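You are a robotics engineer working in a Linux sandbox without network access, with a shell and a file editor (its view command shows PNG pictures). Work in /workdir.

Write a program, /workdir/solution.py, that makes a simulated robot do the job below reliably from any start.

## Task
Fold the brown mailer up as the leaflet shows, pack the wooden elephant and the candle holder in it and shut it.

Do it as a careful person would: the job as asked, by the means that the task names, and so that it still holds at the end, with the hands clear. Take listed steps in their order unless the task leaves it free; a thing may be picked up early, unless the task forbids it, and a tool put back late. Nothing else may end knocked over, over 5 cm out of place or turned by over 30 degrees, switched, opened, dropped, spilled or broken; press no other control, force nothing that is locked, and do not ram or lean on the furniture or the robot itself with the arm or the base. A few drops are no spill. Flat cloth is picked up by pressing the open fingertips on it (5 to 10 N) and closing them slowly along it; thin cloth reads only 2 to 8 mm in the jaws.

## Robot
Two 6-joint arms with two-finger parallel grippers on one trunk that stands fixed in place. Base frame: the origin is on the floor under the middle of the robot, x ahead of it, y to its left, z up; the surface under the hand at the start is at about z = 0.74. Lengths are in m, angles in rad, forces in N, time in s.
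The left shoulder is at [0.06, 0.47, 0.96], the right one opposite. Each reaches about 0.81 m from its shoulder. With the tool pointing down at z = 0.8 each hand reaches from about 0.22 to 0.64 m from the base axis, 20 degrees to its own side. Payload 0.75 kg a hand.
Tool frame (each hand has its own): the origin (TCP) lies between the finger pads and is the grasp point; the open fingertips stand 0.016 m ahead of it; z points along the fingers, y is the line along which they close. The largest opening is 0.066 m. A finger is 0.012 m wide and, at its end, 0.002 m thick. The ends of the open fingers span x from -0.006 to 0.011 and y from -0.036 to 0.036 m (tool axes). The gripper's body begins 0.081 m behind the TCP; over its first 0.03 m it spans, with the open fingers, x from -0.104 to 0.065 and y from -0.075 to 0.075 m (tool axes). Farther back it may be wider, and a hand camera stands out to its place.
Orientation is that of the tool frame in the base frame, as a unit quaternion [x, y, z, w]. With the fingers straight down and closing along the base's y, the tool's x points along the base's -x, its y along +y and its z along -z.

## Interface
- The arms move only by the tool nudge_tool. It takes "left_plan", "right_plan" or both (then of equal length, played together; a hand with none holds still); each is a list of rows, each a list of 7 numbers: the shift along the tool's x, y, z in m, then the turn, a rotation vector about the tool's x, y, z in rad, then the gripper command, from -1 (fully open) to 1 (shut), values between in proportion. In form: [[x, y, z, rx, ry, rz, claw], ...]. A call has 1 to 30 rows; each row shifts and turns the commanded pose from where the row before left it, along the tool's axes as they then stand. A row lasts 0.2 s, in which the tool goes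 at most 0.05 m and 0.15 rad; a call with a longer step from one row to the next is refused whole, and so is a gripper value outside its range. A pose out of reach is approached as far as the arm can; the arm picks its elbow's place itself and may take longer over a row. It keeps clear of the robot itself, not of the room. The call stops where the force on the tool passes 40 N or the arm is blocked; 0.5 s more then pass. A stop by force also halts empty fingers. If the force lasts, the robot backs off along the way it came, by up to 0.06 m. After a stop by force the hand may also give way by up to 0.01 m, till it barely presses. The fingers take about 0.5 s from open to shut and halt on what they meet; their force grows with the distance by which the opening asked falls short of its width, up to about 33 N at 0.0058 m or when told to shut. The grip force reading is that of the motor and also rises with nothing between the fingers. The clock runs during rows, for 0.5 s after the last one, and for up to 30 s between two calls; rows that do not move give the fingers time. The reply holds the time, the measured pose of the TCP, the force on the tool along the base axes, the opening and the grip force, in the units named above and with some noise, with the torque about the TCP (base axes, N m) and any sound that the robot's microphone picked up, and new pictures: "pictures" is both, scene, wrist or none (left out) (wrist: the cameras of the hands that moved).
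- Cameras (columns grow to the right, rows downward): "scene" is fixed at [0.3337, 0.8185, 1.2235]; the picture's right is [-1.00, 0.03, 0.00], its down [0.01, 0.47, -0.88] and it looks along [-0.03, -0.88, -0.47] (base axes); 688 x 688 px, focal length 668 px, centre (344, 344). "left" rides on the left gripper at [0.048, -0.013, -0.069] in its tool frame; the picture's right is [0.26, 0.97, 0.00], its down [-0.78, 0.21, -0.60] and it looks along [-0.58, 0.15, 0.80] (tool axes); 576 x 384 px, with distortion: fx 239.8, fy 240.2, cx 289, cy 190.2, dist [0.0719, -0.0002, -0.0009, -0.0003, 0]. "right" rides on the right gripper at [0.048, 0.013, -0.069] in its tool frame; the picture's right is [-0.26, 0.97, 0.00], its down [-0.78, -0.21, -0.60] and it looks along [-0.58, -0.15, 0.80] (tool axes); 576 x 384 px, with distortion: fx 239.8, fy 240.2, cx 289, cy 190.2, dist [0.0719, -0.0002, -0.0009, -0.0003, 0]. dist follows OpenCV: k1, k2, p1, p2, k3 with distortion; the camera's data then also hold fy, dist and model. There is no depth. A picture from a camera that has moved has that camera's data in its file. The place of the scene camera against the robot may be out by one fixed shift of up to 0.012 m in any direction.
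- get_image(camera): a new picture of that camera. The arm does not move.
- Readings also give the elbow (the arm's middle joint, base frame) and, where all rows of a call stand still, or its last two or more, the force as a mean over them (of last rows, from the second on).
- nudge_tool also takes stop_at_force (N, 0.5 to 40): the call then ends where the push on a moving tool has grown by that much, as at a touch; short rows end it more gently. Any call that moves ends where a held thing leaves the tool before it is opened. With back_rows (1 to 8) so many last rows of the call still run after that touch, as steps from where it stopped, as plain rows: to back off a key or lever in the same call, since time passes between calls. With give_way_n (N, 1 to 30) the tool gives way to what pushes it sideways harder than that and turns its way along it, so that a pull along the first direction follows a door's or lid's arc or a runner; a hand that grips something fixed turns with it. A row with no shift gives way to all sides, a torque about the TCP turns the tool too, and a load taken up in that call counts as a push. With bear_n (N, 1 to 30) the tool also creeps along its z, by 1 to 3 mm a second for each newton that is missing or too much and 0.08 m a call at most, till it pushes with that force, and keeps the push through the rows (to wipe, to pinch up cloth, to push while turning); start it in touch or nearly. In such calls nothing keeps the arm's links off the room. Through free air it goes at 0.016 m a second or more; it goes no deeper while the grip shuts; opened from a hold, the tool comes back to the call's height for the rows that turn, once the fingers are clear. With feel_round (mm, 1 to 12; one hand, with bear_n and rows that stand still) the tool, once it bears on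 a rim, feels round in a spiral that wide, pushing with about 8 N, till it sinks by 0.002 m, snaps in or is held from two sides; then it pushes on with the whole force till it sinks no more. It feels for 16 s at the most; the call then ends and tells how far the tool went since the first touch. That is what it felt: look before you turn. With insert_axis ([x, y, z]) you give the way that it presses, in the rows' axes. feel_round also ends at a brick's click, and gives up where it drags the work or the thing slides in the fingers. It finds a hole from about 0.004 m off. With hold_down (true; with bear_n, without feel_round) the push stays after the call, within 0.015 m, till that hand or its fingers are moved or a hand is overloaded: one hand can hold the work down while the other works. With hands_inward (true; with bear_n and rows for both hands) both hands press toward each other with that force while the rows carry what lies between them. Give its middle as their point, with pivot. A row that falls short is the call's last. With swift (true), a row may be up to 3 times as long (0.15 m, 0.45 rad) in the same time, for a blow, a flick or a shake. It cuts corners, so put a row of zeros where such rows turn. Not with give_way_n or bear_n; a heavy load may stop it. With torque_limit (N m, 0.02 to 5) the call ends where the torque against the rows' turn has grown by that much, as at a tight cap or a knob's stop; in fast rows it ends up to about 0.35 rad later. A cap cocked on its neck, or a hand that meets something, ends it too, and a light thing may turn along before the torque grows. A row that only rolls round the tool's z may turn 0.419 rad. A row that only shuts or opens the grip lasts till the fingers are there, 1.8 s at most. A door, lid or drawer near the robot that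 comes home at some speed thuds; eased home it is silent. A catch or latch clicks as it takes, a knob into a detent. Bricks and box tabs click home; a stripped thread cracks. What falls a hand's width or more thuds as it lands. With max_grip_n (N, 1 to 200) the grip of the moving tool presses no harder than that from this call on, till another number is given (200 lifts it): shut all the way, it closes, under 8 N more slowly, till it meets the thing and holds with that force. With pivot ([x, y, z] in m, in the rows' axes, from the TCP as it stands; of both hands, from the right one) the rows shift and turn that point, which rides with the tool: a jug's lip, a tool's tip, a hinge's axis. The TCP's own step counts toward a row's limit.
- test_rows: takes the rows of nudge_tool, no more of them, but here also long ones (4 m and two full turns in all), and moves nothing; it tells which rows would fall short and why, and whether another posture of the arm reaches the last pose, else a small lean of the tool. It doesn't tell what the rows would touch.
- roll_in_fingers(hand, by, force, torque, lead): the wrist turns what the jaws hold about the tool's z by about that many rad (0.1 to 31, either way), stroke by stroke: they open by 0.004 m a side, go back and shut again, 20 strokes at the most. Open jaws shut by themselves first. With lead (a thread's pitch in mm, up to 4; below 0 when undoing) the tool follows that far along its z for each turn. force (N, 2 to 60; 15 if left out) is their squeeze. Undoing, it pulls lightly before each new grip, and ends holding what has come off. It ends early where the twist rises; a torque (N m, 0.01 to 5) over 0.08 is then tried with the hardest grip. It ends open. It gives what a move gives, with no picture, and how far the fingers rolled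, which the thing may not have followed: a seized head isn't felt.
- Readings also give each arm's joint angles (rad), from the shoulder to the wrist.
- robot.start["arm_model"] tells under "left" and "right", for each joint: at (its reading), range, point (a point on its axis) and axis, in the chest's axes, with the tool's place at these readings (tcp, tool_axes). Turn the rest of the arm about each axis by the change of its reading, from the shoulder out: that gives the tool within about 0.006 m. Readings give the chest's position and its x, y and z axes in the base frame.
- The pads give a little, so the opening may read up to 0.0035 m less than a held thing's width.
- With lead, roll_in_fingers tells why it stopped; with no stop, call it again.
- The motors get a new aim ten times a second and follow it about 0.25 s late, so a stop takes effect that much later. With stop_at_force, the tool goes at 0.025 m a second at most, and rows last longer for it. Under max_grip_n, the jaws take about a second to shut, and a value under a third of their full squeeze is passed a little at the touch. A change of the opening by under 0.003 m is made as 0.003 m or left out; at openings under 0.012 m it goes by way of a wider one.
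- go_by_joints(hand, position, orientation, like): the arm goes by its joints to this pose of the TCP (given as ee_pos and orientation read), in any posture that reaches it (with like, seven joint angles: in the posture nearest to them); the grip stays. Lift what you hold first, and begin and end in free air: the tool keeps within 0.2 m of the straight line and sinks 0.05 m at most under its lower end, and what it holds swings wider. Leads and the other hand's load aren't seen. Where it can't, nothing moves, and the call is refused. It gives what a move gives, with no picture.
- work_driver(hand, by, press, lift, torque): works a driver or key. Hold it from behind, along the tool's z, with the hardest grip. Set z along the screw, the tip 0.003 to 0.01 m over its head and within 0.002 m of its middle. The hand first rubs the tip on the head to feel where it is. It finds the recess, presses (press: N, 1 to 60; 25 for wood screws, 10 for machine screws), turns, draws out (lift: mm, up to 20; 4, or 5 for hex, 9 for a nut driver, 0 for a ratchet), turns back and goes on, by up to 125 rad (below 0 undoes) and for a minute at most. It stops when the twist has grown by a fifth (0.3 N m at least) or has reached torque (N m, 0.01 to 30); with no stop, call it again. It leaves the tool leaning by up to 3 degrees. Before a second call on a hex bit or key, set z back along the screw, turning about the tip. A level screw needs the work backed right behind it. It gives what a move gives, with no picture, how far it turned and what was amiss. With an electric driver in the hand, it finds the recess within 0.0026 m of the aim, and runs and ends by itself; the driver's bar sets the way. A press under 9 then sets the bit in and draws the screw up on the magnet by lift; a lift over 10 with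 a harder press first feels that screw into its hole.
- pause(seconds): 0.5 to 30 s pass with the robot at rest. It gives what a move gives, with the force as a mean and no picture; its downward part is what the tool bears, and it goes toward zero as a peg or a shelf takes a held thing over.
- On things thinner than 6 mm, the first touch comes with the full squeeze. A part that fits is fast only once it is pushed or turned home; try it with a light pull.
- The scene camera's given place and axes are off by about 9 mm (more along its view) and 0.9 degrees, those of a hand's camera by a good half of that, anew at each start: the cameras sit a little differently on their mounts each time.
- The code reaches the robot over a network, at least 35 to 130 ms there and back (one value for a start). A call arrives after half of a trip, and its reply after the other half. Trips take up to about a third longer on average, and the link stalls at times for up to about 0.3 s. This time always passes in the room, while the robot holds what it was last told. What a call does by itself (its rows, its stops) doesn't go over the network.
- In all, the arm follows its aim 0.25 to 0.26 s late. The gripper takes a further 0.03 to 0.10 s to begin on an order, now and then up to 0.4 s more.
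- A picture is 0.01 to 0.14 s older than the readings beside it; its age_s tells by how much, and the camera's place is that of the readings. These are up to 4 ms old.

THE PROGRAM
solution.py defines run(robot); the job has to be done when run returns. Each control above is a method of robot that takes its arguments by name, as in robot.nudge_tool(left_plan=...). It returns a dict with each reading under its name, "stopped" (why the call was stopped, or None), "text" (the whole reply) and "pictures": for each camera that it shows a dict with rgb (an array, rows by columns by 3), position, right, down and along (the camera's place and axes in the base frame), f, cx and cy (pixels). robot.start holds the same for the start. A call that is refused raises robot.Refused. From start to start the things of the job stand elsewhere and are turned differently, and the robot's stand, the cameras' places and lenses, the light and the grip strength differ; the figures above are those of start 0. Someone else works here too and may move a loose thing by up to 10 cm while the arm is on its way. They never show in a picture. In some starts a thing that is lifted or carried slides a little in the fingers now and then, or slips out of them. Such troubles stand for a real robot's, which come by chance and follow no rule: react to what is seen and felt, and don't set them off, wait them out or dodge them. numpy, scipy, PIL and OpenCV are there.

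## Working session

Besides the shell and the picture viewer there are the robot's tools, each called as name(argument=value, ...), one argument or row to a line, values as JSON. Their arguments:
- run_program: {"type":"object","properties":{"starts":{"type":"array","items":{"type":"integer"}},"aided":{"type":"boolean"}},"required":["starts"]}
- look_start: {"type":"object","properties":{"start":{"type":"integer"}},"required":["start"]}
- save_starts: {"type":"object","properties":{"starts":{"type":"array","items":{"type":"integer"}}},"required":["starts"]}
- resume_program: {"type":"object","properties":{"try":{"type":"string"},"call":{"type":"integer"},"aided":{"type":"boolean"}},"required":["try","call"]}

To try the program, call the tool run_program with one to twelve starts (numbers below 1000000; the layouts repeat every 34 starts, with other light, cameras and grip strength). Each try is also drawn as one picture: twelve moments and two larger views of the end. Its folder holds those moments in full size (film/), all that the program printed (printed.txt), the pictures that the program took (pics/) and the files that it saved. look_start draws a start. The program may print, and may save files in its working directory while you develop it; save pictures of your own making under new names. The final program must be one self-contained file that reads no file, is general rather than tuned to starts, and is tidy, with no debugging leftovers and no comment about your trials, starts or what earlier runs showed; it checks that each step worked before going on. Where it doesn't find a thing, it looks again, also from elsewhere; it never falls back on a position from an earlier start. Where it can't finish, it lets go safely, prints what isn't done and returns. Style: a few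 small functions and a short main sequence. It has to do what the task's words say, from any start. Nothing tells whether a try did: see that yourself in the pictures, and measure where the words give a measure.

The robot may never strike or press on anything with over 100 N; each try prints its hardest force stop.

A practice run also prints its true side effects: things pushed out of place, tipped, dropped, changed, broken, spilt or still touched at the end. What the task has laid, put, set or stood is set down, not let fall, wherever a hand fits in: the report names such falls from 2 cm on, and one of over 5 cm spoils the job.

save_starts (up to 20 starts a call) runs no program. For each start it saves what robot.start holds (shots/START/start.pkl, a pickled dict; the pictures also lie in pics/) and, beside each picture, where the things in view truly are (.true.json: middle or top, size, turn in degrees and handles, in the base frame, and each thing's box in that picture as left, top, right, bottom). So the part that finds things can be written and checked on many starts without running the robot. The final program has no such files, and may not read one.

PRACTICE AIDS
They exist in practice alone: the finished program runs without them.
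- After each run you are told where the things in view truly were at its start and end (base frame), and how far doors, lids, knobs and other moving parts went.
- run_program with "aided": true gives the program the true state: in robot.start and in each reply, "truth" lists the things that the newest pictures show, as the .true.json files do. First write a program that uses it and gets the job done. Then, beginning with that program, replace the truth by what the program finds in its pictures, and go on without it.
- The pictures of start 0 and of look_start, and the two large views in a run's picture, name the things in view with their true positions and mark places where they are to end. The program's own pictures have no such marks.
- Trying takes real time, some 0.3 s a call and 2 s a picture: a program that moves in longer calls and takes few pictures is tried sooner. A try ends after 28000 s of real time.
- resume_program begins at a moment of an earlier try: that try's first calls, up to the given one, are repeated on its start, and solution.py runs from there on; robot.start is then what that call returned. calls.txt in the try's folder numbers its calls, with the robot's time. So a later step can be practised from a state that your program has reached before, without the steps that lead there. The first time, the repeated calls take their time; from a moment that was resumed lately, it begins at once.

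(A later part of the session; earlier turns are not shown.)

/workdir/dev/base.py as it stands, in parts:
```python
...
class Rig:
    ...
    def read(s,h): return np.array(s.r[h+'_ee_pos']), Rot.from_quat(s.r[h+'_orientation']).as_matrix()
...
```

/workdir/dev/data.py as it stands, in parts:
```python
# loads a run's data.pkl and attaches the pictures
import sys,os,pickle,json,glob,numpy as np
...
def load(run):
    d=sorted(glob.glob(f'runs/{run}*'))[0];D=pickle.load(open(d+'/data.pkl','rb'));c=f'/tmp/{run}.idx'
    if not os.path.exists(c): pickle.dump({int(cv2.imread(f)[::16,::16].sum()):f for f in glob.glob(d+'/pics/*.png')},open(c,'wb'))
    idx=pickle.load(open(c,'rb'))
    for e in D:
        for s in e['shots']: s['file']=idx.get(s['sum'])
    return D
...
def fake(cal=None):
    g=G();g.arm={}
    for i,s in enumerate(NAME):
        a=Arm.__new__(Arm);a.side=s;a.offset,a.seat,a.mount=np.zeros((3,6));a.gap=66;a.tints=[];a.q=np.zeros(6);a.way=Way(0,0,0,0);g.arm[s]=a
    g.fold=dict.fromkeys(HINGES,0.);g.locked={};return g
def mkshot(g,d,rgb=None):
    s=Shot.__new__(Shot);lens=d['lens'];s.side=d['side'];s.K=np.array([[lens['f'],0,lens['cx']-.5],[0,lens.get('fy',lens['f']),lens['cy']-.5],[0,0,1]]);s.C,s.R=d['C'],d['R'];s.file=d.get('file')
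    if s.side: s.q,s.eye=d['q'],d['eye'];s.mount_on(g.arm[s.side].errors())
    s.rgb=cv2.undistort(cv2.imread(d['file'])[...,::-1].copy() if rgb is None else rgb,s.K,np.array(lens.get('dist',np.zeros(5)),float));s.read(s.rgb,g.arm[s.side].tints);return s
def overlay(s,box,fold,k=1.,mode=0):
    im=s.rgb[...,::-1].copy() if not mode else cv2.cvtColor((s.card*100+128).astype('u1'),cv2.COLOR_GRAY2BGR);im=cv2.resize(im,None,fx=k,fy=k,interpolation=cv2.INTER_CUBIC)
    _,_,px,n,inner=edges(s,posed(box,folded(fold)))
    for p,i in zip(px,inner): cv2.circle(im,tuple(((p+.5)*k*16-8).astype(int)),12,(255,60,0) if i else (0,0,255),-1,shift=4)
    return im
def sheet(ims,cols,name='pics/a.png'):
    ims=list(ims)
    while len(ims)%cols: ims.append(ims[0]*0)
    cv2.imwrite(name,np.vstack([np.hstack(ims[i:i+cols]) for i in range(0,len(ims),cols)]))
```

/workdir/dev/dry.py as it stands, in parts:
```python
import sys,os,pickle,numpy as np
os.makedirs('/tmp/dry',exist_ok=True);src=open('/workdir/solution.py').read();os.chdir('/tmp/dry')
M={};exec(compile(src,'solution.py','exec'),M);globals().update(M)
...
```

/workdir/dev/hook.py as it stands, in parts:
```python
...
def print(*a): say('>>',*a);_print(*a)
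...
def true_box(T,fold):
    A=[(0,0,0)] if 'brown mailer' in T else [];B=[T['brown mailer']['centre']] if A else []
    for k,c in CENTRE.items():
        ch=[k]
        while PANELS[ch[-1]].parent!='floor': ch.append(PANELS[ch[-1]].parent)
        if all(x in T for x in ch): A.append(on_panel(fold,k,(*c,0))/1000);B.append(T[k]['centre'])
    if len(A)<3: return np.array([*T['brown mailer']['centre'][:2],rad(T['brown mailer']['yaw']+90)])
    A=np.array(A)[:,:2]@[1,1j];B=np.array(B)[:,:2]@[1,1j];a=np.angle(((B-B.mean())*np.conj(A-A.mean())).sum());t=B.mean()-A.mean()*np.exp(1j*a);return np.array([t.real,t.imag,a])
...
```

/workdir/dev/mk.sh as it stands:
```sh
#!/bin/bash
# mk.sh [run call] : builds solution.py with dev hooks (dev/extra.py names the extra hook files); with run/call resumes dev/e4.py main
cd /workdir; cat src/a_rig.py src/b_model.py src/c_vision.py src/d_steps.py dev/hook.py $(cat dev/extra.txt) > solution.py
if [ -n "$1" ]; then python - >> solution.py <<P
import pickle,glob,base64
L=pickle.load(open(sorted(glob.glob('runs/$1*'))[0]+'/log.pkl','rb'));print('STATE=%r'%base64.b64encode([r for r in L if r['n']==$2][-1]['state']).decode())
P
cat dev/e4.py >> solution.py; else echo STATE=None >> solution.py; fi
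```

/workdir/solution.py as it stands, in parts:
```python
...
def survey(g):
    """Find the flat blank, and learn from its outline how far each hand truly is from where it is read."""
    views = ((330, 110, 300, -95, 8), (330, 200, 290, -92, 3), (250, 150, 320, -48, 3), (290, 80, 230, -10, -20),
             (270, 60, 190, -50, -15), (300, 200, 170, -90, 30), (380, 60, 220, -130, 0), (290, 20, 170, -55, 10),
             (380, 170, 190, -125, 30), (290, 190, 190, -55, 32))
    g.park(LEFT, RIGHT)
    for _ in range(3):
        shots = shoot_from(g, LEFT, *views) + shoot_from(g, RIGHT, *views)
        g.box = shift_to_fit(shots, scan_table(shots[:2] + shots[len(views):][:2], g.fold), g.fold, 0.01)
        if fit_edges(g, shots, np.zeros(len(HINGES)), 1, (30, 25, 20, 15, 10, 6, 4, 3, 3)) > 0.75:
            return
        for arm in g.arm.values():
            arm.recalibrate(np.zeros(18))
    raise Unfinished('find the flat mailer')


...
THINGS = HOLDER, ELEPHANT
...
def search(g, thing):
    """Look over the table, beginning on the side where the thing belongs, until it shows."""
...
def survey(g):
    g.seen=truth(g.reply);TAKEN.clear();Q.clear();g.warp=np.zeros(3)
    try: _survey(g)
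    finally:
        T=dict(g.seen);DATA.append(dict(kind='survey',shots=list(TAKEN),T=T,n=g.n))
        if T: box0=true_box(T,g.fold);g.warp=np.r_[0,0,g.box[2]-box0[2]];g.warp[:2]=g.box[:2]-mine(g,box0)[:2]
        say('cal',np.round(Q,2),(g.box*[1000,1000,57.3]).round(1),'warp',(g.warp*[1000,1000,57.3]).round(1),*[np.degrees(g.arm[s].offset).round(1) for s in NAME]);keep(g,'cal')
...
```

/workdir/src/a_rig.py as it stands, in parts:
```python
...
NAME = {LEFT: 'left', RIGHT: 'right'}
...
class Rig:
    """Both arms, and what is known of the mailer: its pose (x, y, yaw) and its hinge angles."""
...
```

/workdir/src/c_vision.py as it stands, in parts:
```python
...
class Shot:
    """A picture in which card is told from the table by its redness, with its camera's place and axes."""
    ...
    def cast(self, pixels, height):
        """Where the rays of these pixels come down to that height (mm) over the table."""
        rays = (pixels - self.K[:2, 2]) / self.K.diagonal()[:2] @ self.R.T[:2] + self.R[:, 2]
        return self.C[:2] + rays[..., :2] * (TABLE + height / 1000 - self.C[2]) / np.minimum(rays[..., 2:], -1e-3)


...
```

run_program(
  starts=[147,144],
  aided=true,
)

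```text
start 147: the program ran to its end; ended at 207 s after 194 calls; force stops 0; side effects: none; picture: runs/100_start147/film.png
truly, at the start (base frame, m): brown mailer middle [0.303, -0.074, 0.741], turned -111.0 degrees; wooden elephant middle [0.358, 0.246, 0.748], turned -144.0 degrees; brown mailer inside top [0.307, -0.075, 0.743], turned -111.0 degrees; candle holder middle [0.381, -0.321, 0.75], turned -85.0 degrees; brown mailer left wall top middle [0.359, 0.074, 0.741], turned to 0.0 degrees (shut 90.0, open 0.0); brown mailer left inner wall middle [0.371, 0.105, 0.741], turned to 0.0 degrees (shut 90.0, open 0.0); brown mailer left outer wall middle [0.347, 0.042, 0.741], turned to -0.0 degrees (shut 90.0, open 0.0); brown mailer left front ear middle [0.262, 0.066, 0.741], turned to -0.0 degrees (shut 90.0, open 0.0); brown mailer left back ear middle [0.427, 0.003, 0.741], turned to 0.0 degrees (shut 90.0, open 0.0); brown mailer right back ear middle [0.344, -0.214, 0.741], turned to 0.0 degrees (shut 90.0, open 0.0); brown mailer right lid wing middle [0.432, -0.235, 0.741], turned to 0.0 degrees (shut 90.0, open 0.0); brown mailer right wall top middle [0.247, -0.221, 0.741], turned to 0.0 degrees (shut 90.0, open 0.0); brown mailer right outer wall middle [0.259, -0.19, 0.741], turned to -0.0 degrees (shut 90.0, open 0.0); brown mailer right inner wall middle [0.235, -0.252, 0.741], turned to 0.0 degrees (shut 90.0, open 0.0); brown mailer front wall middle [0.22, -0.042, 0.741], turned to 0.0 degrees (shut 90.0, open 0.0); brown mailer back wall middle [0.387, -0.106, 0.741], turned to -0.0 degrees (shut 90.0, open 0.0)
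truly, at the end (base frame, m): brown mailer middle [0.303, -0.074, 0.741], turned -111.0 degrees; wooden elephant middle [0.358, 0.246, 0.748], turned -144.0 degrees; brown mailer inside top [0.307, -0.075, 0.743], turned -111.0 degrees; candle holder middle [0.381, -0.321, 0.75], turned -85.0 degrees; brown mailer right lid wing middle [0.432, -0.235, 0.741], turned to 0.0 degrees (shut 90.0, open 0.0); brown mailer lid middle [0.469, -0.137, 0.741], turned to -0.0 degrees (shut 90.0, open 0.0); brown mailer right back ear middle [0.344, -0.214, 0.741], turned to 0.0 degrees (shut 90.0, open 0.0); brown mailer tuck flap middle [0.548, -0.167, 0.741], turned to -0.0 degrees (shut 90.0, open 0.0); brown mailer back wall middle [0.387, -0.106, 0.741], turned to -0.0 degrees (shut 90.0, open 0.0); brown mailer left inner wall middle [0.371, 0.105, 0.741], turned to 0.0 degrees (shut 90.0, open 0.0); brown mailer right outer wall middle [0.259, -0.19, 0.741], turned to -0.0 degrees (shut 90.0, open 0.0)
truly, parts that move: brown mailer left wall top turns from 90 (shut) to 0 (open) degrees: 0 at the start, 0 to 0 on the way, 0 at the end; brown mailer left inner wall turns from 90 (shut) to 0 (open) degrees: 0 at the start, 0 to 0 on the way, 0 at the end; brown mailer left outer wall turns from 90 (shut) to 0 (open) degrees: -0 at the start, -0 to -0 on the way, -0 at the end; brown mailer left front ear turns from 90 (shut) to 0 (open) degrees: -0 at the start, -0 to -0 on the way, -0 at the end; brown mailer left back ear turns from 90 (shut) to 0 (open) degrees: 0 at the start, 0 to 0 on the way, 0 at the end; brown mailer right back ear turns from 90 (shut) to 0 (open) degrees: 0 at the start, 0 to 0 on the way, 0 at the end; brown mailer right lid wing turns from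 90 (shut) to 0 (open) degrees: 0 at the start, 0 to 0 on the way, 0 at the end; brown mailer right wall top turns from 90 (shut) to 0 (open) degrees: 0 at the start, 0 to 0 on the way, 0 at the end
Stopped (find the flat mailer). Not done: find the mailer

start 144: the program ran to its end; ended at 66 s after 66 calls; force stops 0; side effects: none; picture: runs/100_start144/film.png
truly, at the start (base frame, m): brown mailer middle [0.256, 0.086, 0.741], turned -67.0 degrees; wooden elephant middle [0.306, 0.4, 0.748], turned 175.0 degrees; brown mailer inside top [0.26, 0.087, 0.743], turned -67.0 degrees; candle holder middle [0.328, -0.244, 0.75], turned -83.0 degrees; brown mailer right wall top middle [0.318, -0.059, 0.741], turned to 0.0 degrees (shut 90.0, open 0.0); brown mailer right outer wall middle [0.305, -0.028, 0.741], turned to -0.0 degrees (shut 90.0, open 0.0); brown mailer right inner wall middle [0.331, -0.09, 0.741], turned to 0.0 degrees (shut 90.0, open 0.0); brown mailer left lid wing middle [0.379, 0.252, 0.741], turned to 0.0 degrees (shut 90.0, open 0.0); brown mailer right back ear middle [0.383, 0.013, 0.741], turned to 0.0 degrees (shut 90.0, open 0.0); brown mailer left back ear middle [0.292, 0.227, 0.741], turned to 0.0 degrees (shut 90.0, open 0.0); brown mailer right front ear middle [0.22, -0.056, 0.741], turned to -0.0 degrees (shut 90.0, open 0.0); brown mailer right lid wing middle [0.461, 0.059, 0.741], turned to 0.0 degrees (shut 90.0, open 0.0); brown mailer back wall middle [0.339, 0.121, 0.741], turned to -0.0 degrees (shut 90.0, open 0.0); brown mailer left inner wall middle [0.181, 0.262, 0.741], turned to 0.0 degrees (shut 90.0, open 0.0); brown mailer left wall top middle [0.194, 0.231, 0.741], turned to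 0.0 degrees (shut 90.0, open 0.0); brown mailer lid middle [0.419, 0.155, 0.741], turned to -0.0 degrees (shut 90.0, open 0.0)
truly, at the end (base frame, m): brown mailer middle [0.256, 0.086, 0.741], turned -67.0 degrees; wooden elephant middle [0.306, 0.4, 0.748], turned 175.0 degrees; brown mailer inside top [0.26, 0.087, 0.743], turned -67.0 degrees; candle holder middle [0.328, -0.244, 0.75], turned -83.0 degrees; brown mailer left lid wing middle [0.379, 0.252, 0.741], turned to 0.0 degrees (shut 90.0, open 0.0); brown mailer tuck flap middle [0.497, 0.188, 0.741], turned to -0.0 degrees (shut 90.0, open 0.0); brown mailer lid middle [0.419, 0.155, 0.741], turned to -0.0 degrees (shut 90.0, open 0.0); brown mailer back wall middle [0.339, 0.121, 0.741], turned to -0.0 degrees (shut 90.0, open 0.0); brown mailer left back ear middle [0.292, 0.227, 0.741], turned to 0.0 degrees (shut 90.0, open 0.0)
truly, parts that move: brown mailer right wall top turns from 90 (shut) to 0 (open) degrees: 0 at the start, 0 to 0 on the way, 0 at the end; brown mailer right outer wall turns from 90 (shut) to 0 (open) degrees: -0 at the start, -0 to -0 on the way, -0 at the end; brown mailer right inner wall turns from 90 (shut) to 0 (open) degrees: 0 at the start, 0 to 0 on the way, 0 at the end; brown mailer left lid wing turns from 90 (shut) to 0 (open) degrees: 0 at the start, 0 to 0 on the way, 0 at the end; brown mailer right back ear turns from 90 (shut) to 0 (open) degrees: 0 at the start, 0 to 0 on the way, 0 at the end; brown mailer left back ear turns from 90 (shut) to 0 (open) degrees: 0 at the start, 0 to 0 on the way, 0 at the end; brown mailer right front ear turns from 90 (shut) to 0 (open) degrees: -0 at the start, -0 to -0 on the way, -0 at the end; brown mailer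 right lid wing turns from 90 (shut) to 0 (open) degrees: 0 at the start, 0 to 0 on the way, 0 at the end
The mailer is folded, packed and shut.
```

```bash
cd /workdir; cat runs/100_start14[47]/out.txt; cat dev/one.py; python - <<'P'
exec(open('/workdir/dev/data.py').read())
D=load('100_start147');e=D[0];g=fake();S=[mkshot(g,d) for d in e['shots'][:20]]
tb=true_box(e['T'],g.fold);print(tb,[np.round(g.arm[s].tints,3) for s in NAME])
sheet([overlay(S[i],tb,g.fold,.75,m) for i in(0,1,10,11) for m in(0,1)],4)
P
```

```text
cal [0.97] [258.9  87.   23.1] warp [2.9 1.3 0.1] [ 0.2  0.1  0.  -1.2 -1.3 -0.3] [-0.7 -0.3  0.5  2.5 -1.6 -2.8]
>> The mailer is folded, packed and shut.
real time 57 sim [65.5]
cal [0.2  0.14 0.22] [  67.9 -187.5 -114. ] warp [-189.8 -218.4  -93.1] [0. 0. 0. 0. 0. 0.] [0. 0. 0. 0. 0. 0.]
>> Stopped (find the flat mailer). Not done: find the mailer
real time 166 sim [207.0]
# one.py run n hinge : score curves and overlay at the truth
exec(open('/workdir/dev/evalv.py').read().replace("__name__=='__main__'","0"))
def at(run,n):
    D=load(run);g,q=calibrated(D);last=dict(g.fold)
    for e in D:
        if e['kind']=='look':
            last.update({k:e['T'][k]['now'] if k in e['T'] else e['post'][1][k] if k in e['watched'] else last[k] for k in HINGES})
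            if e['n']==n: return g,[mkshot(g,d) for d in e['shots'] if d['side']],mine(g,true_box(e['T'],last)),dict(last),e
if __name__=='__main__':
    ims=[]
    for a in sys.argv[1:]:
        run,n=a.split(':');g,shots,box,fold,e=at(run,int(n))
        ims+=[overlay(s,box,fold,.85,m) for s in shots[:2] for m in (0,1)]
    sheet(ims,4)
[ 0.3  -0.07 -0.36] [array([0.09, 0.09, 0.09, 0.09, 0.09, 0.09, 0.09, 0.09, 0.09, 0.09], dtype=float32), array([0.16, 0.16, 0.09, 0.09, 0.15, 0.16, 0.17, 0.16, 0.16, 0.16], dtype=float32)]
```

View /workdir/pics/a.png

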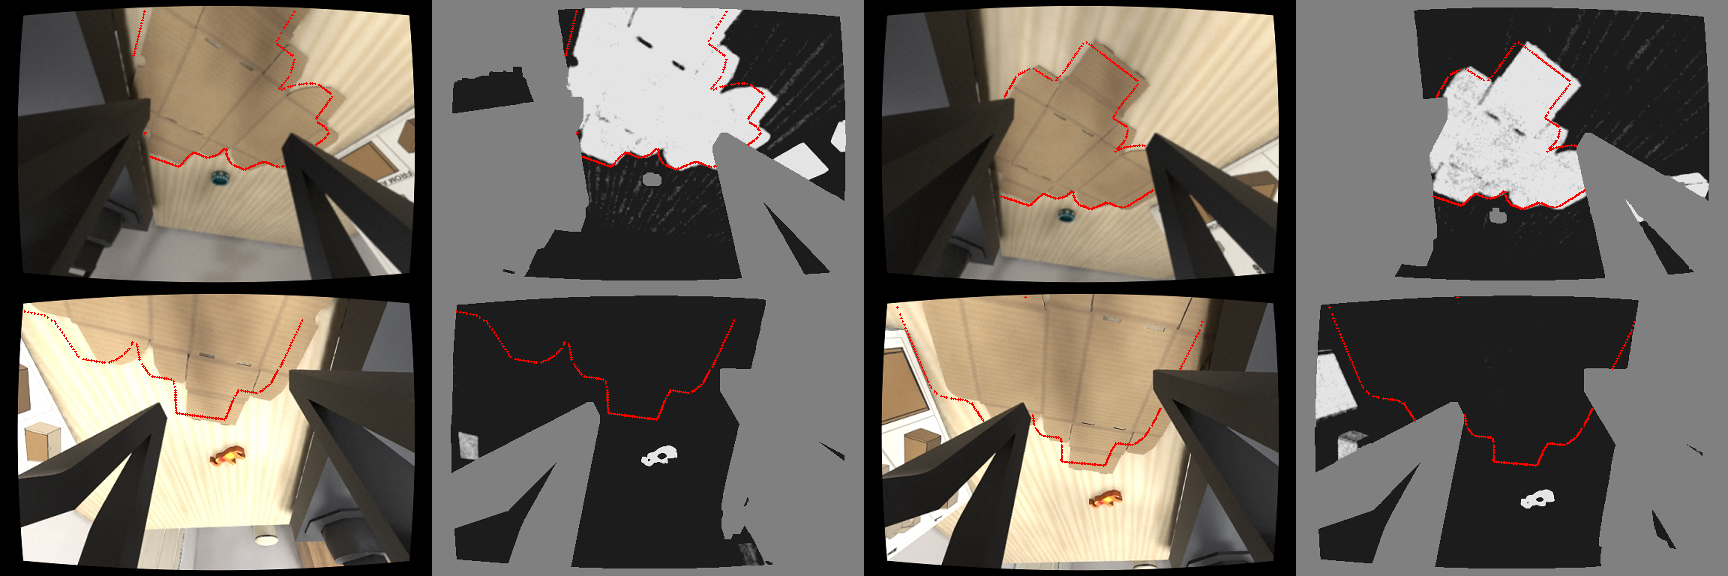

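save_starts(
  starts=[147,1000,1001,1002,1003,1004,1005,1006,1007,1008,1009,1010,1011,1012,1013,1014,1015,1016,1017,1018],
)

```text
shots/147: start.pkl, pics/000_scene.true.json, pics/000_right.true.json, pics/000_left.true.json
shots/1000: start.pkl, pics/000_scene.true.json, pics/000_right.true.json, pics/000_left.true.json
shots/1001: start.pkl, pics/000_scene.true.json, pics/000_right.true.json, pics/000_left.true.json
shots/1002: start.pkl, pics/000_scene.true.json, pics/000_right.true.json, pics/000_left.true.json
shots/1003: start.pkl, pics/000_scene.true.json, pics/000_right.true.json, pics/000_left.true.json
shots/1004: start.pkl, pics/000_scene.true.json, pics/000_right.true.json, pics/000_left.true.json
shots/1005: start.pkl, pics/000_scene.true.json, pics/000_right.true.json, pics/000_left.true.json
shots/1006: start.pkl, pics/000_scene.true.json, pics/000_right.true.json, pics/000_left.true.json
shots/1007: start.pkl, pics/000_scene.true.json, pics/000_right.true.json, pics/000_left.true.json
shots/1008: start.pkl, pics/000_scene.true.json, pics/000_right.true.json, pics/000_left.true.json
shots/1009: start.pkl, pics/000_scene.true.json, pics/000_right.true.json, pics/000_left.true.json
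shots/1010: start.pkl, pics/000_scene.true.json, pics/000_right.true.json, pics/000_left.true.json
shots/1011: start.pkl, pics/000_scene.true.json, pics/000_right.true.json, pics/000_left.true.json
shots/1012: start.pkl, pics/000_scene.true.json, pics/000_right.true.json, pics/000_left.true.json
shots/1013: start.pkl, pics/000_scene.true.json, pics/000_right.true.json, pics/000_left.true.json
shots/1014: start.pkl, pics/000_scene.true.json, pics/000_right.true.json, pics/000_left.true.json
shots/1015: start.pkl, pics/000_scene.true.json, pics/000_right.true.json, pics/000_left.true.json
shots/1016: start.pkl, pics/000_scene.true.json, pics/000_right.true.json, pics/000_left.true.json
shots/1017: start.pkl, pics/000_scene.true.json, pics/000_right.true.json, pics/000_left.true.json
shots/1018: start.pkl, pics/000_scene.true.json, pics/000_right.true.json, pics/000_left.true.json
```

save_starts(
  starts=[1019,1020,1021,1022,1023,1024,1025,1026,1027,1028,1029,1030,1031,1032,1033,1034,1035,1036,1037,1038],
)

```text
shots/1019: start.pkl, pics/000_scene.true.json, pics/000_right.true.json, pics/000_left.true.json
shots/1020: start.pkl, pics/000_scene.true.json, pics/000_right.true.json, pics/000_left.true.json
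shots/1021: start.pkl, pics/000_scene.true.json, pics/000_right.true.json, pics/000_left.true.json
shots/1022: start.pkl, pics/000_scene.true.json, pics/000_right.true.json, pics/000_left.true.json
shots/1023: start.pkl, pics/000_scene.true.json, pics/000_right.true.json, pics/000_left.true.json
shots/1024: start.pkl, pics/000_scene.true.json, pics/000_right.true.json, pics/000_left.true.json
shots/1025: start.pkl, pics/000_scene.true.json, pics/000_right.true.json, pics/000_left.true.json
shots/1026: start.pkl, pics/000_scene.true.json, pics/000_right.true.json, pics/000_left.true.json
shots/1027: start.pkl, pics/000_scene.true.json, pics/000_right.true.json, pics/000_left.true.json
shots/1028: start.pkl, pics/000_scene.true.json, pics/000_right.true.json, pics/000_left.true.json
shots/1029: start.pkl, pics/000_scene.true.json, pics/000_right.true.json, pics/000_left.true.json
shots/1030: start.pkl, pics/000_scene.true.json, pics/000_right.true.json, pics/000_left.true.json
shots/1031: start.pkl, pics/000_scene.true.json, pics/000_right.true.json, pics/000_left.true.json
shots/1032: start.pkl, pics/000_scene.true.json, pics/000_right.true.json, pics/000_left.true.json
shots/1033: start.pkl, pics/000_scene.true.json, pics/000_right.true.json, pics/000_left.true.json
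shots/1034: start.pkl, pics/000_scene.true.json, pics/000_right.true.json, pics/000_left.true.json
shots/1035: start.pkl, pics/000_scene.true.json, pics/000_right.true.json, pics/000_left.true.json
shots/1036: start.pkl, pics/000_scene.true.json, pics/000_right.true.json, pics/000_left.true.json
shots/1037: start.pkl, pics/000_scene.true.json, pics/000_right.true.json, pics/000_left.true.json
shots/1038: start.pkl, pics/000_scene.true.json, pics/000_right.true.json, pics/000_left.true.json
```

save_starts(
  starts=[1039,1040,1041,1042,1043,1044,1045,1046,1047,1048,1049,1050,1051,1052,1053,1054,1055,1056,1057,1058],
)

```text
shots/1039: start.pkl, pics/000_scene.true.json, pics/000_right.true.json, pics/000_left.true.json
shots/1040: start.pkl, pics/000_scene.true.json, pics/000_right.true.json, pics/000_left.true.json
shots/1041: start.pkl, pics/000_scene.true.json, pics/000_right.true.json, pics/000_left.true.json
shots/1042: start.pkl, pics/000_scene.true.json, pics/000_right.true.json, pics/000_left.true.json
shots/1043: start.pkl, pics/000_scene.true.json, pics/000_right.true.json, pics/000_left.true.json
shots/1044: start.pkl, pics/000_scene.true.json, pics/000_right.true.json, pics/000_left.true.json
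shots/1045: start.pkl, pics/000_scene.true.json, pics/000_right.true.json, pics/000_left.true.json
shots/1046: start.pkl, pics/000_scene.true.json, pics/000_right.true.json, pics/000_left.true.json
shots/1047: start.pkl, pics/000_scene.true.json, pics/000_right.true.json, pics/000_left.true.json
shots/1048: start.pkl, pics/000_scene.true.json, pics/000_right.true.json, pics/000_left.true.json
shots/1049: start.pkl, pics/000_scene.true.json, pics/000_right.true.json, pics/000_left.true.json
shots/1050: start.pkl, pics/000_scene.true.json, pics/000_right.true.json, pics/000_left.true.json
shots/1051: start.pkl, pics/000_scene.true.json, pics/000_right.true.json, pics/000_left.true.json
shots/1052: start.pkl, pics/000_scene.true.json, pics/000_right.true.json, pics/000_left.true.json
shots/1053: start.pkl, pics/000_scene.true.json, pics/000_right.true.json, pics/000_left.true.json
shots/1054: start.pkl, pics/000_scene.true.json, pics/000_right.true.json, pics/000_left.true.json
shots/1055: start.pkl, pics/000_scene.true.json, pics/000_right.true.json, pics/000_left.true.json
shots/1056: start.pkl, pics/000_scene.true.json, pics/000_right.true.json, pics/000_left.true.json
shots/1057: start.pkl, pics/000_scene.true.json, pics/000_right.true.json, pics/000_left.true.json
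shots/1058: start.pkl, pics/000_scene.true.json, pics/000_right.true.json, pics/000_left.true.json
```

save_starts(
  starts=[1059,1060,1061,1062,1063,1064,1065,1066,1067,1068,1069,1070,1071,1072,1073,1074,1075,1076,1077,1078],
)

```text
shots/1059: start.pkl, pics/000_scene.true.json, pics/000_right.true.json, pics/000_left.true.json
shots/1060: start.pkl, pics/000_scene.true.json, pics/000_right.true.json, pics/000_left.true.json
shots/1061: start.pkl, pics/000_scene.true.json, pics/000_right.true.json, pics/000_left.true.json
shots/1062: start.pkl, pics/000_scene.true.json, pics/000_right.true.json, pics/000_left.true.json
shots/1063: start.pkl, pics/000_scene.true.json, pics/000_right.true.json, pics/000_left.true.json
shots/1064: start.pkl, pics/000_scene.true.json, pics/000_right.true.json, pics/000_left.true.json
shots/1065: start.pkl, pics/000_scene.true.json, pics/000_right.true.json, pics/000_left.true.json
shots/1066: start.pkl, pics/000_scene.true.json, pics/000_right.true.json, pics/000_left.true.json
shots/1067: start.pkl, pics/000_scene.true.json, pics/000_right.true.json, pics/000_left.true.json
shots/1068: start.pkl, pics/000_scene.true.json, pics/000_right.true.json, pics/000_left.true.json
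shots/1069: start.pkl, pics/000_scene.true.json, pics/000_right.true.json, pics/000_left.true.json
shots/1070: start.pkl, pics/000_scene.true.json, pics/000_right.true.json, pics/000_left.true.json
shots/1071: start.pkl, pics/000_scene.true.json, pics/000_right.true.json, pics/000_left.true.json
shots/1072: start.pkl, pics/000_scene.true.json, pics/000_right.true.json, pics/000_left.true.json
shots/1073: start.pkl, pics/000_scene.true.json, pics/000_right.true.json, pics/000_left.true.json
shots/1074: start.pkl, pics/000_scene.true.json, pics/000_right.true.json, pics/000_left.true.json
shots/1075: start.pkl, pics/000_scene.true.json, pics/000_right.true.json, pics/000_left.true.json
shots/1076: start.pkl, pics/000_scene.true.json, pics/000_right.true.json, pics/000_left.true.json
shots/1077: start.pkl, pics/000_scene.true.json, pics/000_right.true.json, pics/000_left.true.json
shots/1078: start.pkl, pics/000_scene.true.json, pics/000_right.true.json, pics/000_left.true.json
```

save_starts(
  starts=[1079,1080,1081,1082,1083,1084,1085,1086,1087,1088,1089,1090,1091,1092,1093,1094,1095,1096,1097,1098],
)

```text
shots/1079: start.pkl, pics/000_scene.true.json, pics/000_right.true.json, pics/000_left.true.json
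shots/1080: start.pkl, pics/000_scene.true.json, pics/000_right.true.json, pics/000_left.true.json
shots/1081: start.pkl, pics/000_scene.true.json, pics/000_right.true.json, pics/000_left.true.json
shots/1082: start.pkl, pics/000_scene.true.json, pics/000_right.true.json, pics/000_left.true.json
shots/1083: start.pkl, pics/000_scene.true.json, pics/000_right.true.json, pics/000_left.true.json
shots/1084: start.pkl, pics/000_scene.true.json, pics/000_right.true.json, pics/000_left.true.json
shots/1085: start.pkl, pics/000_scene.true.json, pics/000_right.true.json, pics/000_left.true.json
shots/1086: start.pkl, pics/000_scene.true.json, pics/000_right.true.json, pics/000_left.true.json
shots/1087: start.pkl, pics/000_scene.true.json, pics/000_right.true.json, pics/000_left.true.json
shots/1088: start.pkl, pics/000_scene.true.json, pics/000_right.true.json, pics/000_left.true.json
shots/1089: start.pkl, pics/000_scene.true.json, pics/000_right.true.json, pics/000_left.true.json
shots/1090: start.pkl, pics/000_scene.true.json, pics/000_right.true.json, pics/000_left.true.json
shots/1091: start.pkl, pics/000_scene.true.json, pics/000_right.true.json, pics/000_left.true.json
shots/1092: start.pkl, pics/000_scene.true.json, pics/000_right.true.json, pics/000_left.true.json
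shots/1093: start.pkl, pics/000_scene.true.json, pics/000_right.true.json, pics/000_left.true.json
shots/1094: start.pkl, pics/000_scene.true.json, pics/000_right.true.json, pics/000_left.true.json
shots/1095: start.pkl, pics/000_scene.true.json, pics/000_right.true.json, pics/000_left.true.json
shots/1096: start.pkl, pics/000_scene.true.json, pics/000_right.true.json, pics/000_left.true.json
shots/1097: start.pkl, pics/000_scene.true.json, pics/000_right.true.json, pics/000_left.true.json
shots/1098: start.pkl, pics/000_scene.true.json, pics/000_right.true.json, pics/000_left.true.json
```

```bash
cd /workdir; cat > dev/expo.py <<'P'
exec(open('/workdir/dev/data.py').read())
rows=[]
for f in glob.glob('shots/*/start.pkl'):
    n=int(f.split('/')[1]);st=pickle.load(open(f,'rb'));g=Rig(type('R',(),dict(start=st)))
    for side in NAME:
        s=Shot(g,side);rgb=cv2.undistort(st['pictures'][NAME[side]]['rgb'],s.K,np.array(st['pictures'][NAME[side]]['dist'],float))
        x,y=np.moveaxis(s.cast(np.dstack(np.mgrid[:384,:576][::-1]),0),2,0);m=s.on_table&(x>.2)&(x<.52)&(s.light>-.6)
        b=m&(s.light>-.12);gray=rgb[...,1].astype('f4');cv=cv2.GaussianBlur(gray,(0,0),1);noise=np.median(abs(gray-cv)[b])/np.median(gray[b])
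        rows.append((n,side,*np.median(rgb[b],0),(rgb[m][:,0]>=240).mean(),g.arm[side].tints[-1],noise,(s.card[m]>0).mean(),cv2.resize(np.hstack([rgb[...,::-1],cv2.cvtColor((s.card*100+128).astype('u1'),cv2.COLOR_GRAY2BGR)]),None,fx=.33,fy=.33,interpolation=cv2.INTER_AREA)))
A=np.array([r[:-1] for r in rows]);print(len(A));ims=[]
for name,k in ('R high',-A[:,2]-50*A[:,5]),('G low',A[:,3]),('tint hi',-A[:,6]),('tint lo',A[:,6]),('noise',-A[:,7]),('card lo',A[:,8]),('card hi',-A[:,8]):
    o=np.argsort(k)[:12 if name=='R high' else 4];print(name)
    for i in o:
        print('  %d %d rgb %d %d %d sat %.2f tint %.2f noise %.4f card %.2f'%tuple(A[i]));im=rows[i][-1].copy();cv2.putText(im,'%d %d'%rows[i][:2],(3,14),0,.5,(0,255,0),1);ims.append(im)
sheet(ims,4)
P
python dev/expo.py
```

```text
280
R high
  1032 1 rgb 255 254 240 sat 0.96 tint 0.16 noise 0.0018 card 0.00
  1056 1 rgb 255 246 203 sat 0.69 tint 0.12 noise 0.0022 card 0.26
  1075 -1 rgb 253 219 176 sat 0.54 tint 0.14 noise 0.0030 card 0.40
  1062 1 rgb 246 211 172 sat 0.58 tint 0.15 noise 0.0036 card 0.12
  147 -1 rgb 249 228 190 sat 0.49 tint 0.09 noise 0.0031 card 0.29
  1096 1 rgb 244 220 189 sat 0.54 tint 0.10 noise 0.0022 card 0.20
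  1077 1 rgb 239 203 161 sat 0.30 tint 0.16 noise 0.0045 card 0.24
  30 -1 rgb 241 206 165 sat 0.13 tint 0.15 noise 0.0043 card 0.39
  1009 1 rgb 236 210 168 sat 0.22 tint 0.12 noise 0.0046 card 0.29
  1097 -1 rgb 236 206 167 sat 0.16 tint 0.13 noise 0.0035 card 0.40
  1024 1 rgb 234 208 163 sat 0.18 tint 0.12 noise 0.0020 card 0.20
  22 -1 rgb 233 199 159 sat 0.14 tint 0.14 noise 0.0027 card 0.41
G low
  7 -1 rgb 162 144 117 sat 0.00 tint 0.10 noise 0.0053 card 0.33
  38 1 rgb 155 144 121 sat 0.00 tint 0.06 noise 0.0061 card 0.28
  12 -1 rgb 162 146 119 sat 0.00 tint 0.09 noise 0.0031 card 0.43
  1086 -1 rgb 166 148 122 sat 0.00 tint 0.10 noise 0.0056 card 0.31
tint hi
  1076 -1 rgb 227 185 140 sat 0.09 tint 0.20 noise 0.0031 card 0.44
  1028 1 rgb 207 175 136 sat 0.00 tint 0.16 noise 0.0030 card 0.34
  1077 1 rgb 239 203 161 sat 0.30 tint 0.16 noise 0.0045 card 0.24
  1046 -1 rgb 194 165 132 sat 0.01 tint 0.16 noise 0.0036 card 0.38
tint lo
  1010 -1 rgb 171 171 152 sat 0.00 tint 0.00 noise 0.0037 card 0.31
  6 -1 rgb 173 172 148 sat 0.00 tint 0.00 noise 0.0035 card 0.38
  1094 -1 rgb 170 168 141 sat 0.00 tint 0.01 noise 0.0032 card 0.34
  8 -1 rgb 186 176 148 sat 0.00 tint 0.01 noise 0.0031 card 0.38
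noise
  1003 -1 rgb 182 158 131 sat 0.00 tint 0.12 noise 0.0065 card 0.33
  38 1 rgb 155 144 121 sat 0.00 tint 0.06 noise 0.0061 card 0.28
  1004 -1 rgb 211 185 149 sat 0.02 tint 0.12 noise 0.0061 card 0.38
  1074 -1 rgb 190 166 136 sat 0.09 tint 0.12 noise 0.0060 card 0.41
card lo
  1032 1 rgb 255 254 240 sat 0.96 tint 0.16 noise 0.0018 card 0.00
  1071 -1 rgb 183 165 138 sat 0.00 tint 0.09 noise 0.0047 card 0.04
  1012 1 rgb 212 191 157 sat 0.00 tint 0.10 noise 0.0027 card 0.05
  1098 -1 rgb 206 177 139 sat 0.02 tint 0.14 noise 0.0030 card 0.12
card hi
  21 1 rgb 210 183 150 sat 0.00 tint 0.14 noise 0.0033 card 0.50
  1058 -1 rgb 194 183 153 sat 0.00 tint 0.04 noise 0.0033 card 0.49
  1066 -1 rgb 228 203 169 sat 0.11 tint 0.09 noise 0.0037 card 0.48
  1053 -1 rgb 200 175 141 sat 0.00 tint 0.10 noise 0.0049 card 0.45
```

View /workdir/pics/a.png

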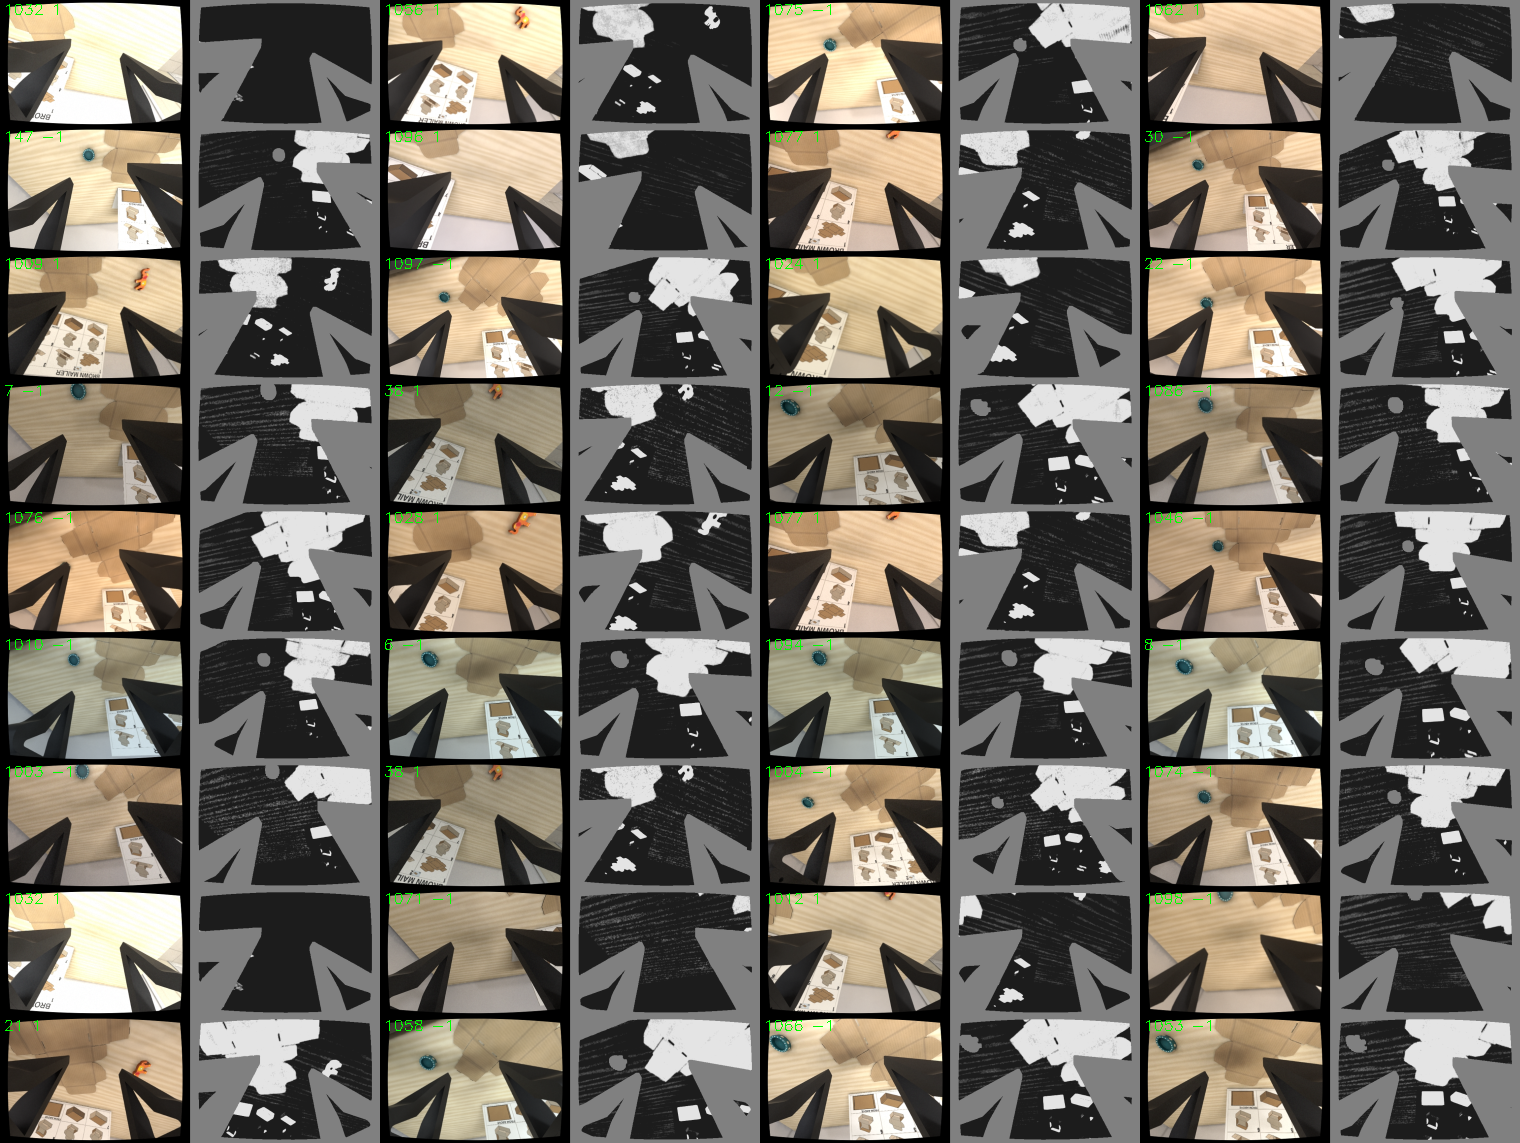

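```bash
cd /workdir; dev/mk.sh; sed -i 's/^    for _ in range(3):\n        shots = shoot_from/XX/' solution.py; python - <<'P'
s=open('/workdir/solution.py').read()
s=s.replace("    for _ in range(3):\n        shots = shoot_from","    for _ in range(1):\n        shots = shoot_from")
s+='''
def both(g):
    with suppress(Unfinished): survey(g)
    for t in THINGS:
        with suppress(Unfinished):
            g.seen={};seen=search(g,t)
STAGES=(('s',both),)
'''
open('/workdir/solution.py','w').write(s)
P
```

```text
(no output)
```

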